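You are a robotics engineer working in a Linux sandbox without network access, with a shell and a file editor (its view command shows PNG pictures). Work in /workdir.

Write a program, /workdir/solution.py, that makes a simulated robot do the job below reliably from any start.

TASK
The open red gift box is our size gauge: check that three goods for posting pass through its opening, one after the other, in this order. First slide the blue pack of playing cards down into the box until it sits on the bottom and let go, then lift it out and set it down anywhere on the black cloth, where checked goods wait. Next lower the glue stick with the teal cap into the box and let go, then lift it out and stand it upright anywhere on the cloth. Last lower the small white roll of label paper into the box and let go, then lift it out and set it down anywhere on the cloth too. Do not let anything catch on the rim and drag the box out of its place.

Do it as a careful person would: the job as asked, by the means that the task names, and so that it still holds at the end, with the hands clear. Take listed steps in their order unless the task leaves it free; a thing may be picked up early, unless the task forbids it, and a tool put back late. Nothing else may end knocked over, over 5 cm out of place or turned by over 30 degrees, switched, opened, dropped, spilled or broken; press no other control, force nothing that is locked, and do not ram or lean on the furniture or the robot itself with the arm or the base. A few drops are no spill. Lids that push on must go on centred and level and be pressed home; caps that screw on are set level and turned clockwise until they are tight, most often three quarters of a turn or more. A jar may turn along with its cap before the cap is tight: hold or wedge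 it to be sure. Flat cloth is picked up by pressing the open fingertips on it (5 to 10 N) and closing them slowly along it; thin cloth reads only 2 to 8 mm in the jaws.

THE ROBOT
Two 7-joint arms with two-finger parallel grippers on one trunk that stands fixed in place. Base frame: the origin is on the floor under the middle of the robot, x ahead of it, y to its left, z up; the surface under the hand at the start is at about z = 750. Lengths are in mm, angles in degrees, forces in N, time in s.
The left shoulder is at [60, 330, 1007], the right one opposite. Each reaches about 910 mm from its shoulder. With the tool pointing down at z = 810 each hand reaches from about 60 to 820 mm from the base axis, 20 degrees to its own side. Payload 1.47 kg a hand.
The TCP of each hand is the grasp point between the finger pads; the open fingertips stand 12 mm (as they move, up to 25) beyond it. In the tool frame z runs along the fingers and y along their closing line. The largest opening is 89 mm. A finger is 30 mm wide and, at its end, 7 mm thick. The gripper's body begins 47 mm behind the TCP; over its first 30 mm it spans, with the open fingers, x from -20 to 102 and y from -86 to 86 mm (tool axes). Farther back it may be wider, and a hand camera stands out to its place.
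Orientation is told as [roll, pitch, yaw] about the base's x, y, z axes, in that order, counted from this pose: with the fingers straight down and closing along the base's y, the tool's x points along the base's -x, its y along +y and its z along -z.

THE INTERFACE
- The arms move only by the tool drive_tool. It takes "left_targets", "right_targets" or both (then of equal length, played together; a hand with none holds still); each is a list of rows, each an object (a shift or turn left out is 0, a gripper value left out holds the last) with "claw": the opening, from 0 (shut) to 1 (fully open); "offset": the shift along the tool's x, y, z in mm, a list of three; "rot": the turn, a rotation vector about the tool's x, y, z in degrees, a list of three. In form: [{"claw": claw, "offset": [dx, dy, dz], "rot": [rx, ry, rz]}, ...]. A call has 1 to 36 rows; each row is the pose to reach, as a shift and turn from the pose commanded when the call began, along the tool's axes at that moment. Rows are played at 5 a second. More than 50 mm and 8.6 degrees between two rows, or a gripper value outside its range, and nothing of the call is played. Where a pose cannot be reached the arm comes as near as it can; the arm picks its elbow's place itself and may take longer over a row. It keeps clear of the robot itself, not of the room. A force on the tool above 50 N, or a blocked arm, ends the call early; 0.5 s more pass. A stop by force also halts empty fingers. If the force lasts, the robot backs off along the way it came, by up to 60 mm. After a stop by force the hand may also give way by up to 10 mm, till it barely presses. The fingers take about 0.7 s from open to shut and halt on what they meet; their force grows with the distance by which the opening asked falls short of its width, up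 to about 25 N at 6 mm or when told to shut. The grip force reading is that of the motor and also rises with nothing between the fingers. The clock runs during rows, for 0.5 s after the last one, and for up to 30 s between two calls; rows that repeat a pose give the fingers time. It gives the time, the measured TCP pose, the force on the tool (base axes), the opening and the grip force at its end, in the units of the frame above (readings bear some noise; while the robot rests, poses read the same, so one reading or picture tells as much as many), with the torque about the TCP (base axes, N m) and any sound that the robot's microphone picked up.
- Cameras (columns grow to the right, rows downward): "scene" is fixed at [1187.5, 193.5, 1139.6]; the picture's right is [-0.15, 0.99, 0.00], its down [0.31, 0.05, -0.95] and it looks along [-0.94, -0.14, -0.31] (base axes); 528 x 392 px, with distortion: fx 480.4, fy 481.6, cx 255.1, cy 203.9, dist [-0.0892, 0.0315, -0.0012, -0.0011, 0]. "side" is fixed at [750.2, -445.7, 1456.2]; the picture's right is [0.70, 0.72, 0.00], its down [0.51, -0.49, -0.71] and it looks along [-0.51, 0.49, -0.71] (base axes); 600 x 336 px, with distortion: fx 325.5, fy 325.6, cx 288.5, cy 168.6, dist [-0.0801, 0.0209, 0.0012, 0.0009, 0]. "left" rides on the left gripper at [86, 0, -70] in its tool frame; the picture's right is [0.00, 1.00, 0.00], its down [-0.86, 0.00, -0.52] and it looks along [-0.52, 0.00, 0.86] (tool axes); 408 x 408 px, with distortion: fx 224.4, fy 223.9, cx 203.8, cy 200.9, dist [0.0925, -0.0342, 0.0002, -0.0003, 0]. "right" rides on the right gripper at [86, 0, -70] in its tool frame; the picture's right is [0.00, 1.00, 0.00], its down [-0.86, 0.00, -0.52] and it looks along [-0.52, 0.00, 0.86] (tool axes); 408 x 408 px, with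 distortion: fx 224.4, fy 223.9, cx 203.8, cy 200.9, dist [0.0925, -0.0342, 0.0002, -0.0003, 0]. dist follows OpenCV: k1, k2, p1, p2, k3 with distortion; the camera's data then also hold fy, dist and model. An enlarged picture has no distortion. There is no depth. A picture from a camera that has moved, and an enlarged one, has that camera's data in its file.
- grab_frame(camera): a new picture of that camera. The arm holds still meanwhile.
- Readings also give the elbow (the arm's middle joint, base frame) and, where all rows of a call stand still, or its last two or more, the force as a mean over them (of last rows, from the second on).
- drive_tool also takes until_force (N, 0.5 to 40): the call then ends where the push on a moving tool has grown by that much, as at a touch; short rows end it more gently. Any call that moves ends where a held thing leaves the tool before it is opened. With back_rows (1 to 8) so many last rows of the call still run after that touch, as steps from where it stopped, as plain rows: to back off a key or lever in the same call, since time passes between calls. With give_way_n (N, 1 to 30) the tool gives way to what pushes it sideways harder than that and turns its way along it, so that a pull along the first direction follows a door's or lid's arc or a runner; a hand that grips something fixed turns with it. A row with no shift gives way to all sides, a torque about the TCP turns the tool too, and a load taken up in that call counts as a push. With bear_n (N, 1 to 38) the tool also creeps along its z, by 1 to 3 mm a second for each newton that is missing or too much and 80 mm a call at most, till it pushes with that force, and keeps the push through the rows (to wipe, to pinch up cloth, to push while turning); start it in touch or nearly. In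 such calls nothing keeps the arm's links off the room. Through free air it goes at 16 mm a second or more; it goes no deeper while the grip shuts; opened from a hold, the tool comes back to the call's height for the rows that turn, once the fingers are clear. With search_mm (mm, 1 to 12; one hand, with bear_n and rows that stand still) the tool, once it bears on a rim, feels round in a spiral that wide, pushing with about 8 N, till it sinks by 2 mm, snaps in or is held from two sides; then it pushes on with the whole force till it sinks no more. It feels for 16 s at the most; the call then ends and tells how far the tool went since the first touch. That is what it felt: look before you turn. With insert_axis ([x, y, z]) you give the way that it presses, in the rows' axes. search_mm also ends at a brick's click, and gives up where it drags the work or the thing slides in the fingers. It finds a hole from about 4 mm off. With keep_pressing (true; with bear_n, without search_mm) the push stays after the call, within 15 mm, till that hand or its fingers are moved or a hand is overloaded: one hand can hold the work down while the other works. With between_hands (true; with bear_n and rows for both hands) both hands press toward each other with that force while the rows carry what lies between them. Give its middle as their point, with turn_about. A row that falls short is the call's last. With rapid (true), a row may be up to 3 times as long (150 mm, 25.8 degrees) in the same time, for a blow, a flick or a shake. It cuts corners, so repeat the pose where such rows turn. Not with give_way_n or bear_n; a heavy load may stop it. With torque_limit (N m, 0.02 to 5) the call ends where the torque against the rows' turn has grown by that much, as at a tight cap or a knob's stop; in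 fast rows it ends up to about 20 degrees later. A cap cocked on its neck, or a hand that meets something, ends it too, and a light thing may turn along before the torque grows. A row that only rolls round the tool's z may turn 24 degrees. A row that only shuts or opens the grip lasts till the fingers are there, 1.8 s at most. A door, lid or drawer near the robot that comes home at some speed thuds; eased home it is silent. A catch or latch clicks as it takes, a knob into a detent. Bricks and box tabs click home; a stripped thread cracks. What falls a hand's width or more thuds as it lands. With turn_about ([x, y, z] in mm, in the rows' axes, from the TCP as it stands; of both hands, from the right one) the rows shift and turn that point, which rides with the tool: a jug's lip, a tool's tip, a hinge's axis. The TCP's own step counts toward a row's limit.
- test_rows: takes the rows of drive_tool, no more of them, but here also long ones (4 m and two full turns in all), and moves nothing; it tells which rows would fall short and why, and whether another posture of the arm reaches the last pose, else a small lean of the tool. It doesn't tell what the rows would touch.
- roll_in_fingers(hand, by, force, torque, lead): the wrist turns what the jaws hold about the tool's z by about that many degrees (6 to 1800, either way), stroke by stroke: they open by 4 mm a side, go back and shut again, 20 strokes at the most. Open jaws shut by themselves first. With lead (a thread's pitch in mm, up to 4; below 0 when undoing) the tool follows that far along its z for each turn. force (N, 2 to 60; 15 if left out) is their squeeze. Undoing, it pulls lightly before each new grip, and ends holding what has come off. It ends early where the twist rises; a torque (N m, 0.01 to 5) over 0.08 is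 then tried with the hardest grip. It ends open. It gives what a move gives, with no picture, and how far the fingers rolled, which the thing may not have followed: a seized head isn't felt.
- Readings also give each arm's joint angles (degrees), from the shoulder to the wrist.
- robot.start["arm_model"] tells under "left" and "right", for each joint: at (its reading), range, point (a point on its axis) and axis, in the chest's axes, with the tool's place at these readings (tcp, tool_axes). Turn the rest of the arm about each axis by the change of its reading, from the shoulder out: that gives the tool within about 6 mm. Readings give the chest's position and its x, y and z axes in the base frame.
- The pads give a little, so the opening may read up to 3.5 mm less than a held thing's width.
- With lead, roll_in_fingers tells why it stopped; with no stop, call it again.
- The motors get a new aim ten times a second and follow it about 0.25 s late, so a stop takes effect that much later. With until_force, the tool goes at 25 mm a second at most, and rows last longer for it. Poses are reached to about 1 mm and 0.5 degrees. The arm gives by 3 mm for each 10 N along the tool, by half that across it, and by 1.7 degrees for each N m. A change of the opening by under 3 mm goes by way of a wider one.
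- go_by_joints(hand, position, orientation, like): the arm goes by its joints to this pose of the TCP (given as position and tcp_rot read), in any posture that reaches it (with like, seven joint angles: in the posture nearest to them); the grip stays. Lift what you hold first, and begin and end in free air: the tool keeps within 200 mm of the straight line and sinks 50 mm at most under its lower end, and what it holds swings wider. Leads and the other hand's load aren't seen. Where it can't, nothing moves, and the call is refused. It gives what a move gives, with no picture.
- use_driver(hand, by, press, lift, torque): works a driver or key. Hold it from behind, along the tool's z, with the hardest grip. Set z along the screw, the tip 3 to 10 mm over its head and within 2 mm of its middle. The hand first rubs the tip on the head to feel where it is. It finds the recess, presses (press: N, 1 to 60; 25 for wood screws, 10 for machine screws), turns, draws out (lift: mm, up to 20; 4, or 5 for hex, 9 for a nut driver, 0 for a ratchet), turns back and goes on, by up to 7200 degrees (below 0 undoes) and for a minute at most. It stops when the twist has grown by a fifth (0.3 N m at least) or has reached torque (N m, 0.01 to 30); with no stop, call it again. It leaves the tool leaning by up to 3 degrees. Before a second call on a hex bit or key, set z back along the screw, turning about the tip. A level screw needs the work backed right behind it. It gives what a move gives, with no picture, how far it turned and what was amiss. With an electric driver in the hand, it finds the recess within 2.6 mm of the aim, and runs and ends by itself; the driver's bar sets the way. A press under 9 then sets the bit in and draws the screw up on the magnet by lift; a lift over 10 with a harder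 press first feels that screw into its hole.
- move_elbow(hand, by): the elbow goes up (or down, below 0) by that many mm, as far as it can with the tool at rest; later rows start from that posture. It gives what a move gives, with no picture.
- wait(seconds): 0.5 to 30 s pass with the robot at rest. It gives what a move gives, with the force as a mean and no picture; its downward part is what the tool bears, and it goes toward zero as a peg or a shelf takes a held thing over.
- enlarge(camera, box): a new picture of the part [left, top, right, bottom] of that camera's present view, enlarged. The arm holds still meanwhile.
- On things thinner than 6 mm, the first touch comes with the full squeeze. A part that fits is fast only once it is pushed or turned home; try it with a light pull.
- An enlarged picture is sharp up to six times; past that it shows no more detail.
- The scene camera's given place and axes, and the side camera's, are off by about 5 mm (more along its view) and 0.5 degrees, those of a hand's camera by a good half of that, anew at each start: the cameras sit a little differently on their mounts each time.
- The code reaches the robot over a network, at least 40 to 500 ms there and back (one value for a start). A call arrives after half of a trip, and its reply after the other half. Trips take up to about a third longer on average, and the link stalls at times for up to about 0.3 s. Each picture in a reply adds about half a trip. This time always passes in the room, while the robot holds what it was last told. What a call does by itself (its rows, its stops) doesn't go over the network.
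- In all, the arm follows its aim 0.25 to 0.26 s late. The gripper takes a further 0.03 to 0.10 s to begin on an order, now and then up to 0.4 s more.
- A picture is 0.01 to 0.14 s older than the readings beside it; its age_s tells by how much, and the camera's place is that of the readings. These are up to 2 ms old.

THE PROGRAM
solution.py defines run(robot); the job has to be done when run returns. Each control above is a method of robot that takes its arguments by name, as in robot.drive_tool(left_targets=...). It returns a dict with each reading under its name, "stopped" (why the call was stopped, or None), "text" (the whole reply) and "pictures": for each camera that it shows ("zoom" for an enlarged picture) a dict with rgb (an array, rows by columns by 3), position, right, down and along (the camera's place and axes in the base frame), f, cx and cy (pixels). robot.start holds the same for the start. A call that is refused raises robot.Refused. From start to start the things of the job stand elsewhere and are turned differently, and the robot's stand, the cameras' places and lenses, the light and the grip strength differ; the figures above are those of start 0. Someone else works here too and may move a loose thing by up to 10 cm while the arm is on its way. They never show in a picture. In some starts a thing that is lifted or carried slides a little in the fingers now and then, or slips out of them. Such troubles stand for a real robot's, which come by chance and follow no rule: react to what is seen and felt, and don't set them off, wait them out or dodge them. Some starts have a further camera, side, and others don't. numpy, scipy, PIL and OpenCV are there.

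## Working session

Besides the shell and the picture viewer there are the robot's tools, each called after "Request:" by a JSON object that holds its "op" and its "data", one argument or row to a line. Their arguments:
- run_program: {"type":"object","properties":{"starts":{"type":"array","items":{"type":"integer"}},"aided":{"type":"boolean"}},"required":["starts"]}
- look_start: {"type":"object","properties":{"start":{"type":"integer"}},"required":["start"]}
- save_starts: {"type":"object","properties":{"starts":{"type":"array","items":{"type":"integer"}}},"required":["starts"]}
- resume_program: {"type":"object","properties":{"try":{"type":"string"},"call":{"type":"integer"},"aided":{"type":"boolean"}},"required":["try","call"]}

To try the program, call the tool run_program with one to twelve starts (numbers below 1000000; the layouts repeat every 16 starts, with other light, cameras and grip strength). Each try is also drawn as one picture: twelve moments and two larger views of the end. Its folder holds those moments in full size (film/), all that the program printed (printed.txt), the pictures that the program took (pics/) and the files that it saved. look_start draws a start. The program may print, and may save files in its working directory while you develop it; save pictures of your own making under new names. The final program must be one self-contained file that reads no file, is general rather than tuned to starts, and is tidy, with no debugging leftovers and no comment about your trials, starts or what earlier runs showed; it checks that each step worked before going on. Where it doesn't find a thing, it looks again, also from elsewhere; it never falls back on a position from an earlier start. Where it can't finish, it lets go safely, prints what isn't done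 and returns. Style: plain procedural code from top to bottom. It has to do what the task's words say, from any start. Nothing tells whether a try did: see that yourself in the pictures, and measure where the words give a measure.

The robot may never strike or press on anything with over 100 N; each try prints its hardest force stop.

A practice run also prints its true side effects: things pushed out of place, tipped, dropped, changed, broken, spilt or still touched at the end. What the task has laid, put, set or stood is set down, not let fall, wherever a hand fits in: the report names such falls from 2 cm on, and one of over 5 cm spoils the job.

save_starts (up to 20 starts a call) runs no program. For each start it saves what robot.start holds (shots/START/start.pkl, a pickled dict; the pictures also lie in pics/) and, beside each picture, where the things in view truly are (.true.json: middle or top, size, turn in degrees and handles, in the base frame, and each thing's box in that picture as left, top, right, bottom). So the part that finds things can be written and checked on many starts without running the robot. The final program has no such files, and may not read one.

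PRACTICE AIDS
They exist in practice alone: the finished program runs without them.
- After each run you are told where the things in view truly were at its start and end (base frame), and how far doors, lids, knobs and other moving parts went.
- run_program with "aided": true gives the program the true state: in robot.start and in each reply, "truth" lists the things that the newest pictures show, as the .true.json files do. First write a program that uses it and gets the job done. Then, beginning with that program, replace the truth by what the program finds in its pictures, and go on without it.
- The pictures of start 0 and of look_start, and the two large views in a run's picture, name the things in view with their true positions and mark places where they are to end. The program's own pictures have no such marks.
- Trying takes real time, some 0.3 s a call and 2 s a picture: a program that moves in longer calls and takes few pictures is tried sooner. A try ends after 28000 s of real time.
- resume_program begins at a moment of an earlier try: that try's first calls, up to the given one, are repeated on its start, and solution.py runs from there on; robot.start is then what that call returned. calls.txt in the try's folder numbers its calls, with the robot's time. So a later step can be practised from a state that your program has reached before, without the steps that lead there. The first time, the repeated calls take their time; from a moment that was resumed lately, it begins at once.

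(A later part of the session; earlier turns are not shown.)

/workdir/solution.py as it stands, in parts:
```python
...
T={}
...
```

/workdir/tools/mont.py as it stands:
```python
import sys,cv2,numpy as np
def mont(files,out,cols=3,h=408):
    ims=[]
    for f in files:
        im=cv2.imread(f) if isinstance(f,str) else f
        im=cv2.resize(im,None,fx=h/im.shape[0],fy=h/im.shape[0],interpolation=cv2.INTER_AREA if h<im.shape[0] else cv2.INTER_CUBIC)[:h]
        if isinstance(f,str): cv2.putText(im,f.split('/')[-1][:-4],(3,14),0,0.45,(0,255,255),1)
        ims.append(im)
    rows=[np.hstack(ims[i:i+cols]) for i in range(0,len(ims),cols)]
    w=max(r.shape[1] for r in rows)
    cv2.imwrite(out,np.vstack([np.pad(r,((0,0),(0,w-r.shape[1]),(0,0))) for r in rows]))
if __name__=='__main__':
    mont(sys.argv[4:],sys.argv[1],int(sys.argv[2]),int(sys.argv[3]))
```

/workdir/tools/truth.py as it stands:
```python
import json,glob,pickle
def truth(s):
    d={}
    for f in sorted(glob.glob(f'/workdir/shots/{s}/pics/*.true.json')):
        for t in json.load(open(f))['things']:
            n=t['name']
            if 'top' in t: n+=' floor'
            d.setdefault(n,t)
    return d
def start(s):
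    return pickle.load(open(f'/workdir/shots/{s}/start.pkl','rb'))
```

```bash
cd /workdir; mkdir -p src; cat > src/a_head.py <<'E'
"""Pass the cards, the glue stick and the label roll through the gift box, then onto the cloth."""
import cv2
import numpy as np
from scipy import ndimage
from scipy.optimize import least_squares, minimize
from scipy.spatial.transform import Rotation

TABLE = 750.0
FLOOR = TABLE + 4.0
RIM = TABLE + 42.0
HANDS = ("right", "left")
SHOULDER = {"right": np.array([60.0, -330.0]), "left": np.array([60.0, 330.0])}
REACH = (230.0, 685.0)
FULL_OPEN = 89.0
GOODS = ("cards", "glue", "roll")
WORDS = {"cards": "the pack of cards", "glue": "the glue stick", "roll": "the label roll", "box": "the gift box"}


# ---------------------------------------------------------------- geometry

def turn(axes, angles):
    return Rotation.from_euler(axes, angles, degrees=True).as_matrix()


def tool_axes(yaw, tilt=0.0):
    """Tool axes for a heading and a tilt about the closing line; a tilt above 0 raises the camera's side."""
    return turn("ZY", [yaw, tilt]) @ np.diag([-1.0, 1.0, -1.0])


def heading(v):
    return float(np.degrees(np.arctan2(v[1], v[0])))


def unit(angle):
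    return np.array([np.cos(np.radians(angle)), np.sin(np.radians(angle)), 0.0])


def wrap(angle, period=360.0):
    return (angle + period / 2) % period - period / 2


def apart(a, b):
    return float(np.linalg.norm(np.asarray(a)[:2] - np.asarray(b)[:2]))


def at_height(p, z):
    return np.array([p[0], p[1], z], float)


def tip_length(opening):
    """How far the fingertips stand beyond the TCP: they advance on an arc as they shut."""
    return float(np.sqrt(55.0 ** 2 - (opening / 2 - 9.0) ** 2) - 30.0)


def block(xs, ys, zs):
    return np.array([[x, y, z] for x in xs for y in ys for z in zs], float)


def barrel(*rings):
    return np.array([radius * unit(a) + [0, 0, z] for radius, z in rings for a in range(0, 360, 18)])


# Convex parts of each thing about its middle, with the colour that each part shows.
PARTS = {
    "cards": [("blue", block((-33, 33), (-46, 46), (-9.5, 9.5)))],
    "glue": [("label", barrel((12, -48.5), (12, 8))), ("teal", barrel((12.3, 8), (12.3, 44), (8, 48.5)))],
    "roll": [("paper", barrel((15.5, -26), (15.5, 26)))],
    "box": [("red", block((-65.5, 65.5), (-55.5, 55.5), (-21, 21))), ("lining", block((-63.5, 63.5), (-53.5, 53.5), (21,)))],
}
# The ways each thing can rest: its turn, the height of its middle, and the turn after which it looks the same.
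RESTS = {
    "cards": {"flat": (np.eye(3), 9.5, 180), "side": (turn("y", 90), 33.0, 180), "end": (turn("x", 90), 46.0, 180)},
    "glue": {"upright": (np.eye(3), 48.5, 0), "lying": (turn("y", 90), 12.3, 360)},
    "roll": {"lying": (turn("y", 90), 15.5, 180), "upright": (np.eye(3), 26.0, 0)},
    "box": {"flat": (np.eye(3), 21.0, 180)},
}


def resting(name, rest, xy, yaw, ground):
    """A thing that rests at a place, as a record with its middle and axes."""
    lean, height, _ = RESTS[name][rest]
    return {"name": name, "rest": rest, "yaw": float(yaw), "ground": ground,
            "at": at_height(xy, ground + height), "axes": turn("z", yaw) @ lean}


def corners(thing):
    return np.vstack([points for _, points in PARTS[thing["name"]]]) @ thing["axes"].T + thing["at"]


def in_box(p, box, margin=0.0):
    local = (at_height(p, 0) - at_height(box["at"], 0)) @ box["axes"]
    return abs(local[0]) < 62 - margin and abs(local[1]) < 52 - margin

E
cat > src/b_vision.py <<'E'

# ---------------------------------------------------------------- pictures

def wood_tone(rgb):
    """Colour ratios and brightness of the table's wood, the reference for all other colours."""
    pixels = rgb[:230].reshape(-1, 3) + 2.0
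    u, v = np.log(pixels[:, 0] / pixels[:, 1]), np.log(pixels[:, 2] / pixels[:, 1])
    wood = (u > 0.0) & (u < 0.7) & (u - v > 0.28) & (v < -0.1) & (pixels[:, 1] > 35)
    if wood.sum() < 4000:
        return None
    return np.array([np.median(u[wood]), np.median(v[wood]), np.median(pixels[wood, 1])])


def project(view, points):
    local = (points - view["at"]) @ view["axes"]
    return local[:, :2] / np.maximum(local[:, 2:], 5.0) * view["f"] + view["centre"]


def on_plane(view, pixel, z):
    ray = view["axes"] @ np.append((np.asarray(pixel) - view["centre"]) / view["f"], 1.0)
    return view["at"] + ray * (z - view["at"][2]) / min(ray[2], -0.05)


def paint(image, pixels, value, origin=(0, 0)):
    hull = cv2.convexHull(np.round(np.clip(pixels - origin, -2000, 2000) * 16).astype(np.int32))
    cv2.fillConvexPoly(image, hull, value, shift=4)


def finger_zone(view, tcp, axes, opening):
    """The part of a hand camera's picture in which its own gripper may show."""
    zone = np.zeros(view["size"], np.uint8)
    tip, inner = tip_length(opening), opening / 2
    for side in (-1, 1):
        plate = block((-19, 19), (side * (inner - 4), side * (inner + 17)), (tip + 4, tip - 45))
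        links = block((-22, 22), (side * (inner - 4), side * (inner + 30)), (tip - 34,))
        links = np.vstack([links, block((-22, 22), (side * 4, side * 92), (-50,))])
        for part in (plate, links):
            paint(zone, project(view, part @ axes.T + tcp), 1)
    return zone > 0


def ramp(value, edge, width):
    return np.clip((value - edge) / width, -1.0, 1.0)


def read_picture(picture, tone, mount, tcp, axes, opening):
    """Straighten a hand camera's picture and rate each pixel from -1 to 1 for each colour."""
    rgb, f = picture["rgb"], picture["f"]
    lens = np.array([[f, 0, picture["cx"]], [0, picture.get("fy", f), picture["cy"]], [0, 0, 1]])
    plain = np.array([[f, 0, picture["cx"]], [0, f, picture["cy"]], [0, 0, 1]])
    maps = cv2.initUndistortRectifyMap(lens, np.array(picture.get("dist", np.zeros(5)), float), None, plain,
                                       rgb.shape[1::-1], cv2.CV_32FC1)
    image = cv2.remap(cv2.GaussianBlur(rgb.astype(np.float32), (0, 0), 0.6), *maps, cv2.INTER_LINEAR) + 2.0
    shown = cv2.remap(np.ones(rgb.shape[:2], np.float32), *maps, cv2.INTER_LINEAR) > 0.99
    camera = np.column_stack([picture["right"], picture["down"], picture["along"]])
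    view = {"at": picture["position"] + axes @ mount[:3], "f": f, "size": rgb.shape[:2],
            "axes": Rotation.from_rotvec(axes @ mount[3:], degrees=True).as_matrix() @ camera,
            "centre": np.array([picture["cx"], picture["cy"]]), "tcp": tcp, "tool": axes}
    body_edge = project(view, tcp + np.array([[24.0, 0.0, -47.0]]) @ axes.T)[0, 1]
    shown[int(body_edge) - 12:] = False

    glare = ramp(image.min(axis=2), 236, 6)
    u = np.log(image[..., 0] / image[..., 1]) - tone[0] + 0.30
    v = np.log(image[..., 2] / image[..., 1]) - tone[1] - 0.37
    light = image[..., 1] / tone[2]
    blue = np.minimum.reduce([ramp(v, 0.24, 0.08), ramp(-u, 0.08, 0.08), ramp(image[..., 2] / tone[2], 0.4, 0.1)])
    teal = np.minimum.reduce([ramp(-u, 0.27, 0.08), ramp(-v, -0.22, 0.05), ramp(light, 0.25, 0.08)])
    red = np.minimum(ramp(u, 0.62, 0.15), ramp(image[..., 0] / tone[2], 0.45, 0.1))
    grey = np.minimum.reduce([ramp(v - u, -0.40, 0.1), -blue, -teal])
    lining = np.maximum(np.minimum(grey, ramp(light, 0.72, 0.1)), glare)
    paper = np.maximum(np.minimum(ramp(v - u, -0.33, 0.1), np.minimum(lining, ramp(light, 1.0, 0.2))), glare)
    blue = np.maximum(blue, np.where(ndimage.binary_fill_holes(blue > 0) & (blue < 1) & (lining > -1), 1.0, -1.0))
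    teal = np.maximum(teal, np.where(ndimage.binary_fill_holes(teal > 0) & (teal <= 0), 1.0, -1.0))

    zone = finger_zone(view, tcp, axes, opening)
    finger = zone & (light < 0.8) & (np.maximum(blue, teal) < 0)
    view["shown"] = shown & ~ndimage.binary_dilation(finger, iterations=2)
    view["open"] = shown & ~zone
    view["light"] = light
    view["wood"] = (np.abs(u - 0.30) < 0.16) & (np.abs(v + 0.40) < 0.2)
    view["dark"] = (np.abs(u) < 0.2) & (np.abs(v - 0.05) < 0.2) & (light < 0.72)
    covered = np.maximum(blue, teal) > 0
    rates = {"blue": np.where(red > 0, 0, blue), "teal": teal, "paper": np.where(red > 0, 0, paper),
             "label": np.where(teal > 0, 0.3, np.where(red > 0, 0, lining)),
             "red": np.where(covered, 0, red), "lining": np.where(covered, 0, lining)}
    view["rates"] = {colour: (rate * view["shown"]).astype(np.float32) for colour, rate in rates.items()}
    return view


def cover(view, thing):
    """The window of the picture around a thing, and in it the number of the part that each pixel shows."""
    shapes = [project(view, points @ thing["axes"].T + thing["at"]) for _, points in PARTS[thing["name"]]]
    limit = np.array(view["size"][::-1])
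    low = np.clip(np.vstack(shapes).min(axis=0) - 10, 0, limit - 1).astype(int)
    high = np.clip(np.vstack(shapes).max(axis=0) + 11, low + 1, limit).astype(int)
    labels = np.zeros((high - low)[::-1], np.uint8)
    for number, pixels in enumerate(shapes, 1):
        paint(labels, pixels, number, low)
    return np.s_[low[1]:high[1], low[0]:high[0]], labels


def agreement(view, thing):
    window, labels = cover(view, thing)
    return sum(float(view["rates"][colour][window][labels == number].sum())
               for number, (colour, _) in enumerate(PARTS[thing["name"]], 1))


def fit(view, build, start, steps):
    """Vary the numbers that build a thing until its outline agrees best with the picture."""
    best = np.array(start, float)
    for scale in (1.0, 0.3):
        simplex = np.vstack([best, best + np.diag(steps) * scale])
        best = minimize(lambda x: -agreement(view, build(x)), best, method="Nelder-Mead",
                        options={"initial_simplex": simplex, "xatol": 0.1, "fatol": 2.0, "maxfev": 80 * len(best)}).x
    return judge(view, build(best))


def judge(view, thing):
    """Add how much of the thing is in view, how well it is filled, and how far its colour spills beyond it."""
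    window, labels = cover(view, thing)
    shown, inside = view["shown"][window], labels > 0
    whole = cv2.contourArea(cv2.convexHull(project(view, corners(thing)).astype(np.float32)))
    ring = ndimage.binary_dilation(inside, iterations=7) & ~ndimage.binary_dilation(inside, iterations=2) & shown
    rates = [view["rates"][colour][window] for colour, _ in PARTS[thing["name"]]]
    rated = sum(np.abs(rate[labels == number]).sum() for number, rate in enumerate(rates, 1))
    key = view["rates"][KEY_COLOUR[thing["name"]]][window]
    thing["seen"] = min(1.0, (inside & shown).sum() / max(whole, 1.0))
    thing["score"] = agreement(view, thing)
    thing["fill"] = thing["score"] / max(rated, 1.0)
    thing["spill"] = float((key[ring] > 0).mean()) if ring.any() else 1.0
    return thing


KEY_COLOUR = {"cards": "blue", "glue": "teal", "roll": "paper", "box": "lining"}
KEY_AREA = {"cards": (500, 16000), "glue": (150, 3000), "roll": (350, 4500), "box": (3500, 40000)}


def fit_resting(view, name, rest, xy, yaw, ground):
    if RESTS[name][rest][2] == 0:
        return fit(view, lambda x: resting(name, rest, x, 0.0, ground), xy[:2], [6, 6])
    return fit(view, lambda x: resting(name, rest, x[:2], x[2], ground), [xy[0], xy[1], yaw], [6, 6, 10])


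def fits_at_blob(view, name, pixel, box):
    """The best fit of each way of resting to a patch of the thing's colour."""
    for rest, (_, height, period) in RESTS[name].items():
        guesses = []
        for yaw in range(0, max(period, 1), 20):
            model = resting(name, rest, (0, 0), yaw, TABLE)
            patch = model["axes"] @ PARTS[name][-1][1].mean(axis=0)
            xy = on_plane(view, pixel, TABLE + height + patch[2]) - patch
            ground = FLOOR if name != "box" and box is not None and in_box(xy, box) else TABLE
            guesses.append(resting(name, rest, xy, yaw, ground))
        guesses.sort(key=lambda guess: -agreement(view, guess))
        for guess in guesses[:2]:
            yield fit_resting(view, name, rest, guess["at"], guess["yaw"], guess["ground"])


def candidates(view, name, box=None):
    """The best fit at each patch of the thing's colour that has about the thing's size."""
    mask = cv2.morphologyEx((view["rates"][KEY_COLOUR[name]] > 0).astype(np.uint8), cv2.MORPH_OPEN, np.ones((3, 3)))
    count, _, stats, middles = cv2.connectedComponentsWithStats(mask)
    found = []
    for i in range(1, count):
        place = on_plane(view, middles[i], TABLE + 25)
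        depth = (place - view["at"]) @ view["axes"][:, 2]
        area = stats[i, cv2.CC_STAT_AREA] * (depth / view["f"]) ** 2
        if depth < 520 and place[0] > 120 and KEY_AREA[name][0] < area < KEY_AREA[name][1]:
            found.append(max(fits_at_blob(view, name, middles[i], box), key=lambda thing: thing["score"]))
    return found

E
cat > tools/evalvis.py <<'E'
import sys,time,pickle; sys.path.insert(0,'tools')
from truth import *
exec(open('src/a_head.py').read()+open('src/b_vision.py').read())
N={'cards':'pack of cards','glue':'glue stick','roll':'thermal label roll','box':'gift box'}
def tp(r,h): return np.array(r[h+'_position']), turn('xyz',r[h+'_tcp_rot'])@np.diag([-1.,1,-1]), r[h+'_gripper_width']
def overlay(view,things=()):
    R=view['rates']; im=np.zeros(view['size']+(3,),np.uint8)+60
    im[view['wood']]=(40,80,120); im[view['dark']]=(20,20,20)
    im[R['lining']>0]=(170,170,170); im[R['paper']>0]=(255,255,255); im[R['red']>0]=(0,0,255); im[R['blue']>0]=(255,80,0); im[R['teal']>0]=(160,200,0); im[~view['shown']]=(90,0,90)
    for t in things:
        for _,p in PARTS[t['name']]:
            cv2.polylines(im,[cv2.convexHull(np.round(project(view,p@t['axes'].T+t['at'])).astype(np.int32))],True,(0,255,255),1)
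    return im
if __name__=='__main__':
  from mont import mont
  ims=[]
  for s in map(int,sys.argv[1:]):
    st=start(s);T=truth(s)
    for h in HANDS:
        t0=time.time(); pic=st['pictures'][h]
        view=read_picture(pic,wood_tone(pic['rgb']),np.zeros(6),*tp(st,h)); al=[]
        for n in N:
            for c in candidates(view,n):
                t=T[N[n]]; e=c['at']-t['centre']; ok=np.linalg.norm(e[:2])<30
                if ok or (c['fill']>0.6 and c['spill']<0.4):
                    al.append(c)
                    print(s,h[0],n,c['rest'],'OK ' if ok else 'BAD',np.round(e[:2],1),round(wrap(c['yaw']-t['yaw'],180),1) if n!='glue' else '', 'seen %.2f fill %.2f spill %.2f'%(c['seen'],c['fill'],c['spill']))
        print('   time',round(time.time()-t0,1))
        ims.append(overlay(view,al))
  mont(ims[:8],'out/a.png',4,380)
E
python3 tools/evalvis.py 0 1 9 14
```

```text
0 r cards flat OK  [ 3.7 -0.4] 4.1 seen 1.00 fill 0.79 spill 0.00
0 r glue upright OK  [ 4.5 -0.2]  seen 1.00 fill 0.63 spill 0.00
0 r box flat OK  [ 1.8 -1.9] 0.3 seen 1.00 fill 0.85 spill 0.00
   time 0.1
0 l cards flat OK  [-3.  -4.6] 2.4 seen 1.00 fill 0.78 spill 0.00
0 l roll lying OK  [-3.3 -4.6] -0.1 seen 1.00 fill 1.00 spill 0.00
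0 l box flat OK  [-4.6 -4.8] -0.3 seen 1.00 fill 0.88 spill 0.00
   time 0.1
1 r cards flat OK  [-3.2 -0.2] -1.6 seen 1.00 fill 0.88 spill 0.00
1 r glue upright OK  [-4.8  1.2]  seen 0.43 fill 0.82 spill 0.00
1 r roll lying BAD [ -44.8 -333.1] 83.3 seen 0.24 fill 1.00 spill 0.16
   time 0.1
1 l cards flat OK  [ 3.6 -1.2] -2.8 seen 1.00 fill 0.84 spill 0.00
1 l roll lying BAD [ -55.9 -510.4] -16.9 seen 0.17 fill 0.77 spill 0.00
1 l roll lying OK  [0.3 1.3] 1.3 seen 1.00 fill 1.00 spill 0.00
1 l box flat OK  [1.  0.4] -0.2 seen 1.00 fill 0.86 spill 0.00
   time 0.1
9 r cards flat OK  [4.  1.5] -1.9 seen 1.00 fill 0.87 spill 0.00
9 r glue lying BAD [ 37.5 -21.4]  seen 0.94 fill 0.96 spill 0.00
9 r roll lying BAD [  79.6 -128.8] -0.7 seen 0.49 fill 0.98 spill 0.03
   time 0.1
9 l roll lying OK  [-0.6 -2.6] 1.2 seen 1.00 fill 0.94 spill 0.00
9 l box flat OK  [-2.6 -1.5] 0.5 seen 1.00 fill 0.86 spill 0.00
   time 0.1
14 r cards flat OK  [-0.4 -5.3] -1.3 seen 1.00 fill 0.81 spill 0.00
14 r glue lying BAD [ 22.4 -34.3]  seen 1.00 fill 0.99 spill 0.00
14 r box flat OK  [-1.8 -6. ] -0.5 seen 1.00 fill 0.85 spill 0.00
   time 0.1
14 l cards flat OK  [0.5 2.3] -0.8 seen 1.00 fill 0.79 spill 0.00
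14 l box flat OK  [-1.4 -1.1] -0.4 seen 1.00 fill 0.86 spill 0.00
   time 0.1
```

View /workdir/out/a.png

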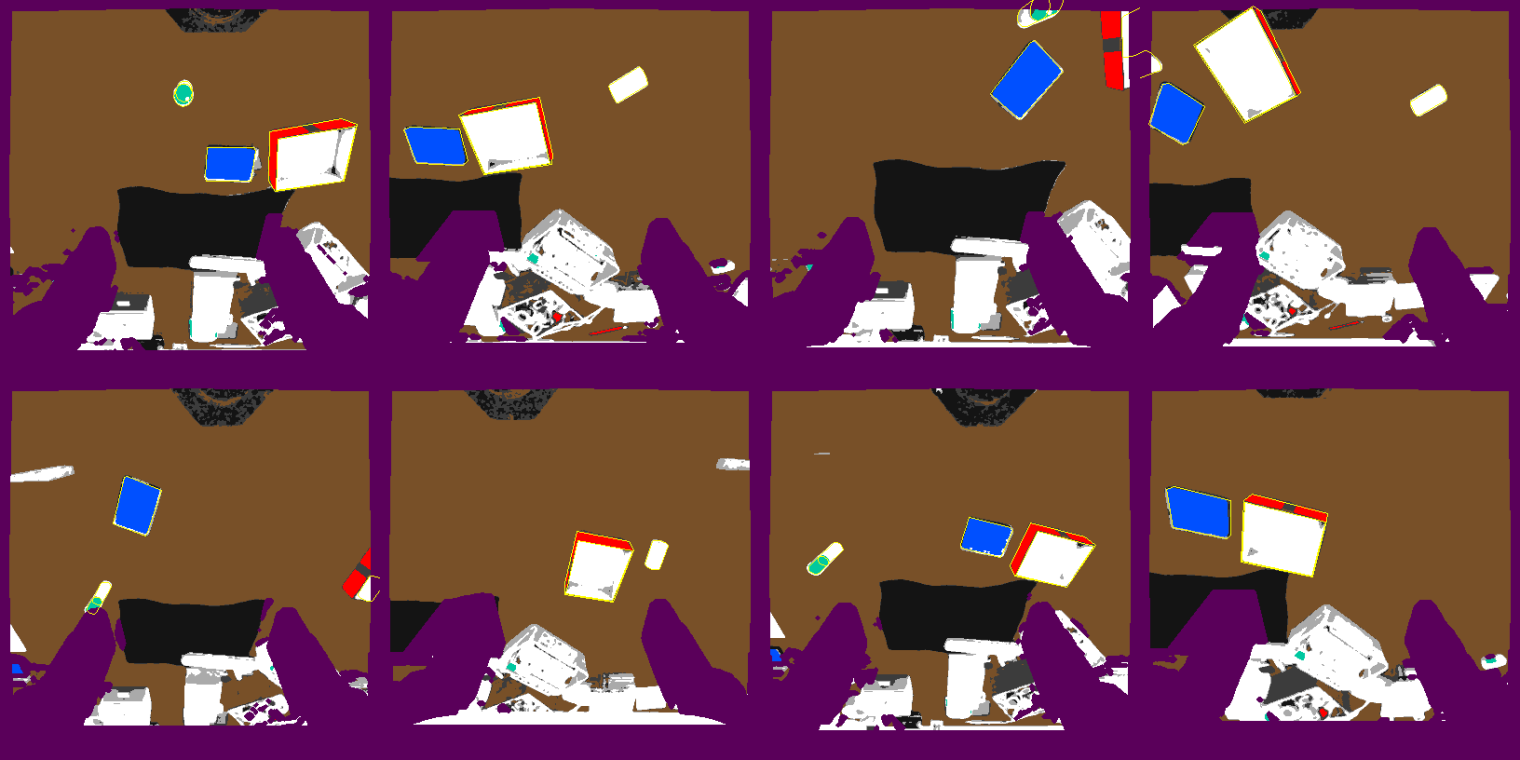

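```bash
cd /workdir; python3 - <<'E'
s=open('src/b_vision.py').read()
s=s.replace('''    blue = np.minimum.reduce([ramp(v, 0.24, 0.08), ramp(-u, 0.08, 0.08), ramp(image[..., 2] / tone[2], 0.4, 0.1)])
''','''    blue = np.minimum(ramp(np.minimum(v - u, 2.5 * v), 0.38, 0.3), ramp(image[..., 2] / tone[2], 0.45, 0.2))
''')
s=s.replace('''    teal = np.minimum.reduce([ramp(-u, 0.27, 0.08), ramp(-v, -0.22, 0.05), ramp(light, 0.25, 0.08)])
''','''    teal = np.minimum.reduce([ramp(-u, 0.25, 0.2), ramp(-u - 2 * v, 0.1, 0.2), ramp(light, 0.25, 0.08)])
''')
s=s.replace('''    blue = np.maximum(blue, np.where(ndimage.binary_fill_holes(blue > 0) & (blue < 1) & (lining > -1), 1.0, -1.0))
    teal = np.maximum(teal, np.where(ndimage.binary_fill_holes(teal > 0) & (teal <= 0), 1.0, -1.0))
''','''    blue, teal = without_print(blue, 9), without_print(teal, 3)
''')
s=s.replace('''def read_picture(''','''def without_print(rate, size):
    """Close over the lettering and highlights inside a coloured patch."""
    rate = cv2.morphologyEx(rate.astype(np.float32), cv2.MORPH_CLOSE, np.ones((size, size)))
    return np.where(ndimage.binary_erosion(ndimage.binary_fill_holes(rate > 0), iterations=2), 1.0, rate)


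def read_picture(''')
open('src/b_vision.py','w').write(s)
E
cat > tools/evallog.py <<'E'
import sys; sys.path.insert(0,'tools')
from evalvis import *
from mont import mont
ims=[]
for run,s in (('004_start0',0),('004_start1',1)):
    L=pickle.load(open(f'runs/{run}/log.pkl','rb')); st=start(s)
    for h in HANDS:
        tone=wood_tone(st['pictures'][h]['rgb']); obs=[]
        for i,l in enumerate(L):
            if l['hand']!=h: continue
            view=read_picture(l['pic'],tone,np.zeros(6),*tp(l['r'],h))
            for n in N:
                t=l['truth'][n]
                if not t or t['centre'][2]>{'cards':765,'glue':803,'roll':771,'box':772}[n]: continue
                rest=list(RESTS[n])[0]; g=t['centre'][2]-RESTS[n][rest][1]
                if n=='roll' and 753<g: continue
                c=fit_resting(view,n,rest,np.array(t['centre'])+[3,3,0],t['yaw']+3,750 if g<751 else g)
                if c['seen']>0.85 and np.linalg.norm(c['at']-view['at'])<300:
                    obs.append((i,l['tag'],n,c,t,view))
                    if s==1 and l['tag'] in('cards hover','cards near','cards overbox','cards withdrawn2','glue hover','glue at','glue withdrawn2','roll hover') and n==l['tag'].split()[0]: ims.append(overlay(view,[c]))
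        def res(m):
            o=[]
            for i,tag,n,c,t,v in obs:
                ray=Rotation.from_rotvec(v['tool']@m[3:],degrees=True).apply(c['at']-v['at']); a=v['at']+v['tool']@m[:3]
                p=a+ray*(c['at'][2]-a[2])/ray[2]; o+=list((p-t['centre'])@v['tool'])[:2]
            return np.array(o)
        m=least_squares(lambda m:np.r_[res(m),m[:3]/3,m[3:]/0.3],np.zeros(6),loss='soft_l1').x
        print(run,h,'mount',np.round(m,2),'rms before',res(np.zeros(6)).std().round(2),'after',res(m).std().round(2))
        for (i,tag,n,c,t,v),e,e0 in zip(obs,res(m).reshape(-1,2),res(np.zeros(6)).reshape(-1,2)):
            if s==1: print('   ',i,tag,n,np.round(e0,1),np.round(e,1),round(wrap(c['yaw']-t['yaw'],180),1) if n!='glue' else '','seen %.2f fill %.2f spill %.2f'%(c['seen'],c['fill'],c['spill']))
mont(ims[:8],'out/a.png',4,380)
E
python3 tools/evallog.py
```

```text
004_start0 right mount [ 2.89  0.32  0.18 -0.03  0.29  0.04] rms before 3.39 after 2.56
004_start0 left mount [-2.53  2.28 -0.73 -0.03 -0.07 -0.08] rms before 3.38 after 1.64
004_start1 right mount [-3.18  0.24  1.21  0.05 -0.02  0.15] rms before 2.07 after 1.72
    0 cards high glue [2.1 0.8] [-0.9  0.3]  seen 1.00 fill 0.92 spill 0.00
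    1 cards hover cards [ 3.  -0.4] [-0.1 -0.4] 0.0 seen 1.00 fill 0.95 spill 0.00
    1 cards hover glue [ 2.4 -0.1] [-0.3 -0.7]  seen 1.00 fill 0.93 spill 0.00
    2 cards near cards [ 1.9 -0.3] [-0.6 -0.4] 0.2 seen 1.00 fill 0.87 spill 0.00
    3 cards at cards [ 2.2 -1.9] [ 0.2 -1.9] -0.3 seen 1.00 fill 0.87 spill 0.00
    4 cards gripped cards [ 1.7 -0.4] [-0.3 -0.5] -0.2 seen 0.95 fill 0.90 spill 0.10
    7 cards overbox box [3.9 0. ] [ 1.4 -0.1] 0.2 seen 0.91 fill 0.56 spill 0.00
    8 cards inbox cards [-5.8  1. ] [-7.7  0.9] 2.0 seen 0.93 fill 0.79 spill 0.02
    9 cards letgo cards [-6.1  1. ] [-7.9  0.9] 0.4 seen 0.98 fill 0.78 spill 0.02
    10 cards withdrawn cards [ 4.  -0.5] [ 1.4 -0.6] 0.4 seen 1.00 fill 0.85 spill 0.00
    10 cards withdrawn box [4.  0.9] [1.5 0.8] 0.2 seen 0.94 fill 0.69 spill 0.00
    11 cards withdrawn2 cards [3.  0.1] [-0.   0.1] 0.6 seen 1.00 fill 0.94 spill 0.00
    11 cards withdrawn2 box [3.3 0.2] [0.2 0.2] -0.2 seen 1.00 fill 0.79 spill 0.04
    12 cards regripped cards [-5.3 -0.2] [-7.2 -0.3] 0.2 seen 0.94 fill 0.78 spill 0.01
    13 cards lifted2 box [3.5 0.2] [0.8 0. ] 0.2 seen 1.00 fill 0.73 spill 0.01
    15 cards oncloth cards [3.  0.1] [1.  0.1] -0.3 seen 0.95 fill 0.95 spill 0.00
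    16 cards done cards [2.7 0.5] [-0.   0.3] -0.1 seen 1.00 fill 1.00 spill 0.00
    17 glue high glue [ 2.8 -0.2] [-0.3 -0.3]  seen 1.00 fill 0.80 spill 0.00
    18 glue hover glue [1.6 0.1] [-1.5  0.1]  seen 1.00 fill 0.77 spill 0.00
    19 glue near glue [2.1 0.1] [-0.4  0. ]  seen 1.00 fill 0.81 spill 0.00
    20 glue at glue [2.1 0. ] [-0.2 -0. ]  seen 1.00 fill 0.81 spill 0.00
    21 glue gripped glue [ 2.9 -0.4] [ 0.6 -0.4]  seen 0.93 fill 0.93 spill 0.00
    23 glue boxlook box [ 3.3 -0.1] [ 0.1 -0.1] 0.4 seen 0.89 fill 0.91 spill 0.00
    24 glue overbox box [3.6 0.3] [0.9 0.1] -0.1 seen 0.99 fill 0.86 spill 0.00
    25 glue inbox box [ 4.1 -0.3] [ 1.6 -0.4] -0.2 seen 0.88 fill 0.73 spill 0.00
    26 glue letgo glue [1.5 0.4] [-0.8  0.4]  seen 0.97 fill 0.83 spill 0.00
    26 glue letgo box [ 4.  -0.4] [ 1.5 -0.5] -0.1 seen 0.87 fill 0.76 spill 0.00
    27 glue withdrawn glue [1.2 0.5] [-1.4  0.3]  seen 1.00 fill 0.79 spill 0.00
    27 glue withdrawn box [3.7 0.5] [1.  0.3] -0.1 seen 0.99 fill 0.82 spill 0.00
    28 glue withdrawn2 glue [1.6 0.2] [-1.4  0.2]  seen 1.00 fill 0.75 spill 0.00
    28 glue withdrawn2 box [ 3.6 -0.1] [ 0.5 -0.2] -0.3 seen 1.00 fill 0.87 spill 0.00
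    29 glue regripped box [ 4.  -0.3] [ 1.5 -0.4] 0.0 seen 0.87 fill 0.75 spill 0.00
    30 glue lifted2 box [3.2 0.1] [ 0.4 -0.1] -0.3 seen 1.00 fill 0.86 spill 0.07
    32 glue oncloth cards [1.2 1.8] [-0.7  2.2] 0.1 seen 0.95 fill 1.00 spill 0.00
    32 glue oncloth glue [3.  0.4] [0.7 0.4]  seen 0.90 fill 0.93 spill 0.00
    33 glue done glue [2.  0.3] [-0.7  0.2]  seen 1.00 fill 1.00 spill 0.00
004_start1 left mount [ 2.99 -2.83 -0.08 -0.02  0.11  0.08] rms before 3.15 after 0.35
    35 roll hover roll [-3.5  1.8] [-0.2 -1.1] 1.1 seen 1.00 fill 1.00 spill 0.00
    36 roll near roll [-3.5  2.6] [-0.2 -0.3] 0.6 seen 1.00 fill 0.96 spill 0.00
    37 roll at roll [-3.4  2.8] [-0.1 -0.2] 0.9 seen 1.00 fill 0.78 spill 0.00
    41 roll overbox box [-3.1  3.5] [0.2 0.6] 0.0 seen 0.88 fill 0.72 spill 0.05
    44 roll withdrawn box [-3.4  3. ] [-0.1  0.1] -0.0 seen 0.90 fill 0.78 spill 0.00
    45 roll withdrawn2 box [-3.3  3. ] [0.1 0.1] 0.2 seen 1.00 fill 0.86 spill 0.03
    47 roll lifted2 box [-3.4  2.8] [-0.  -0.1] 0.1 seen 0.98 fill 0.77 spill 0.15
    49 roll oncloth roll [-2.9  3.4] [0.3 0.5] 0.0 seen 0.97 fill 0.94 spill 0.00
    50 roll done roll [-3.7  3.2] [-0.3  0.3] 0.1 seen 1.00 fill 0.92 spill 0.00
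```

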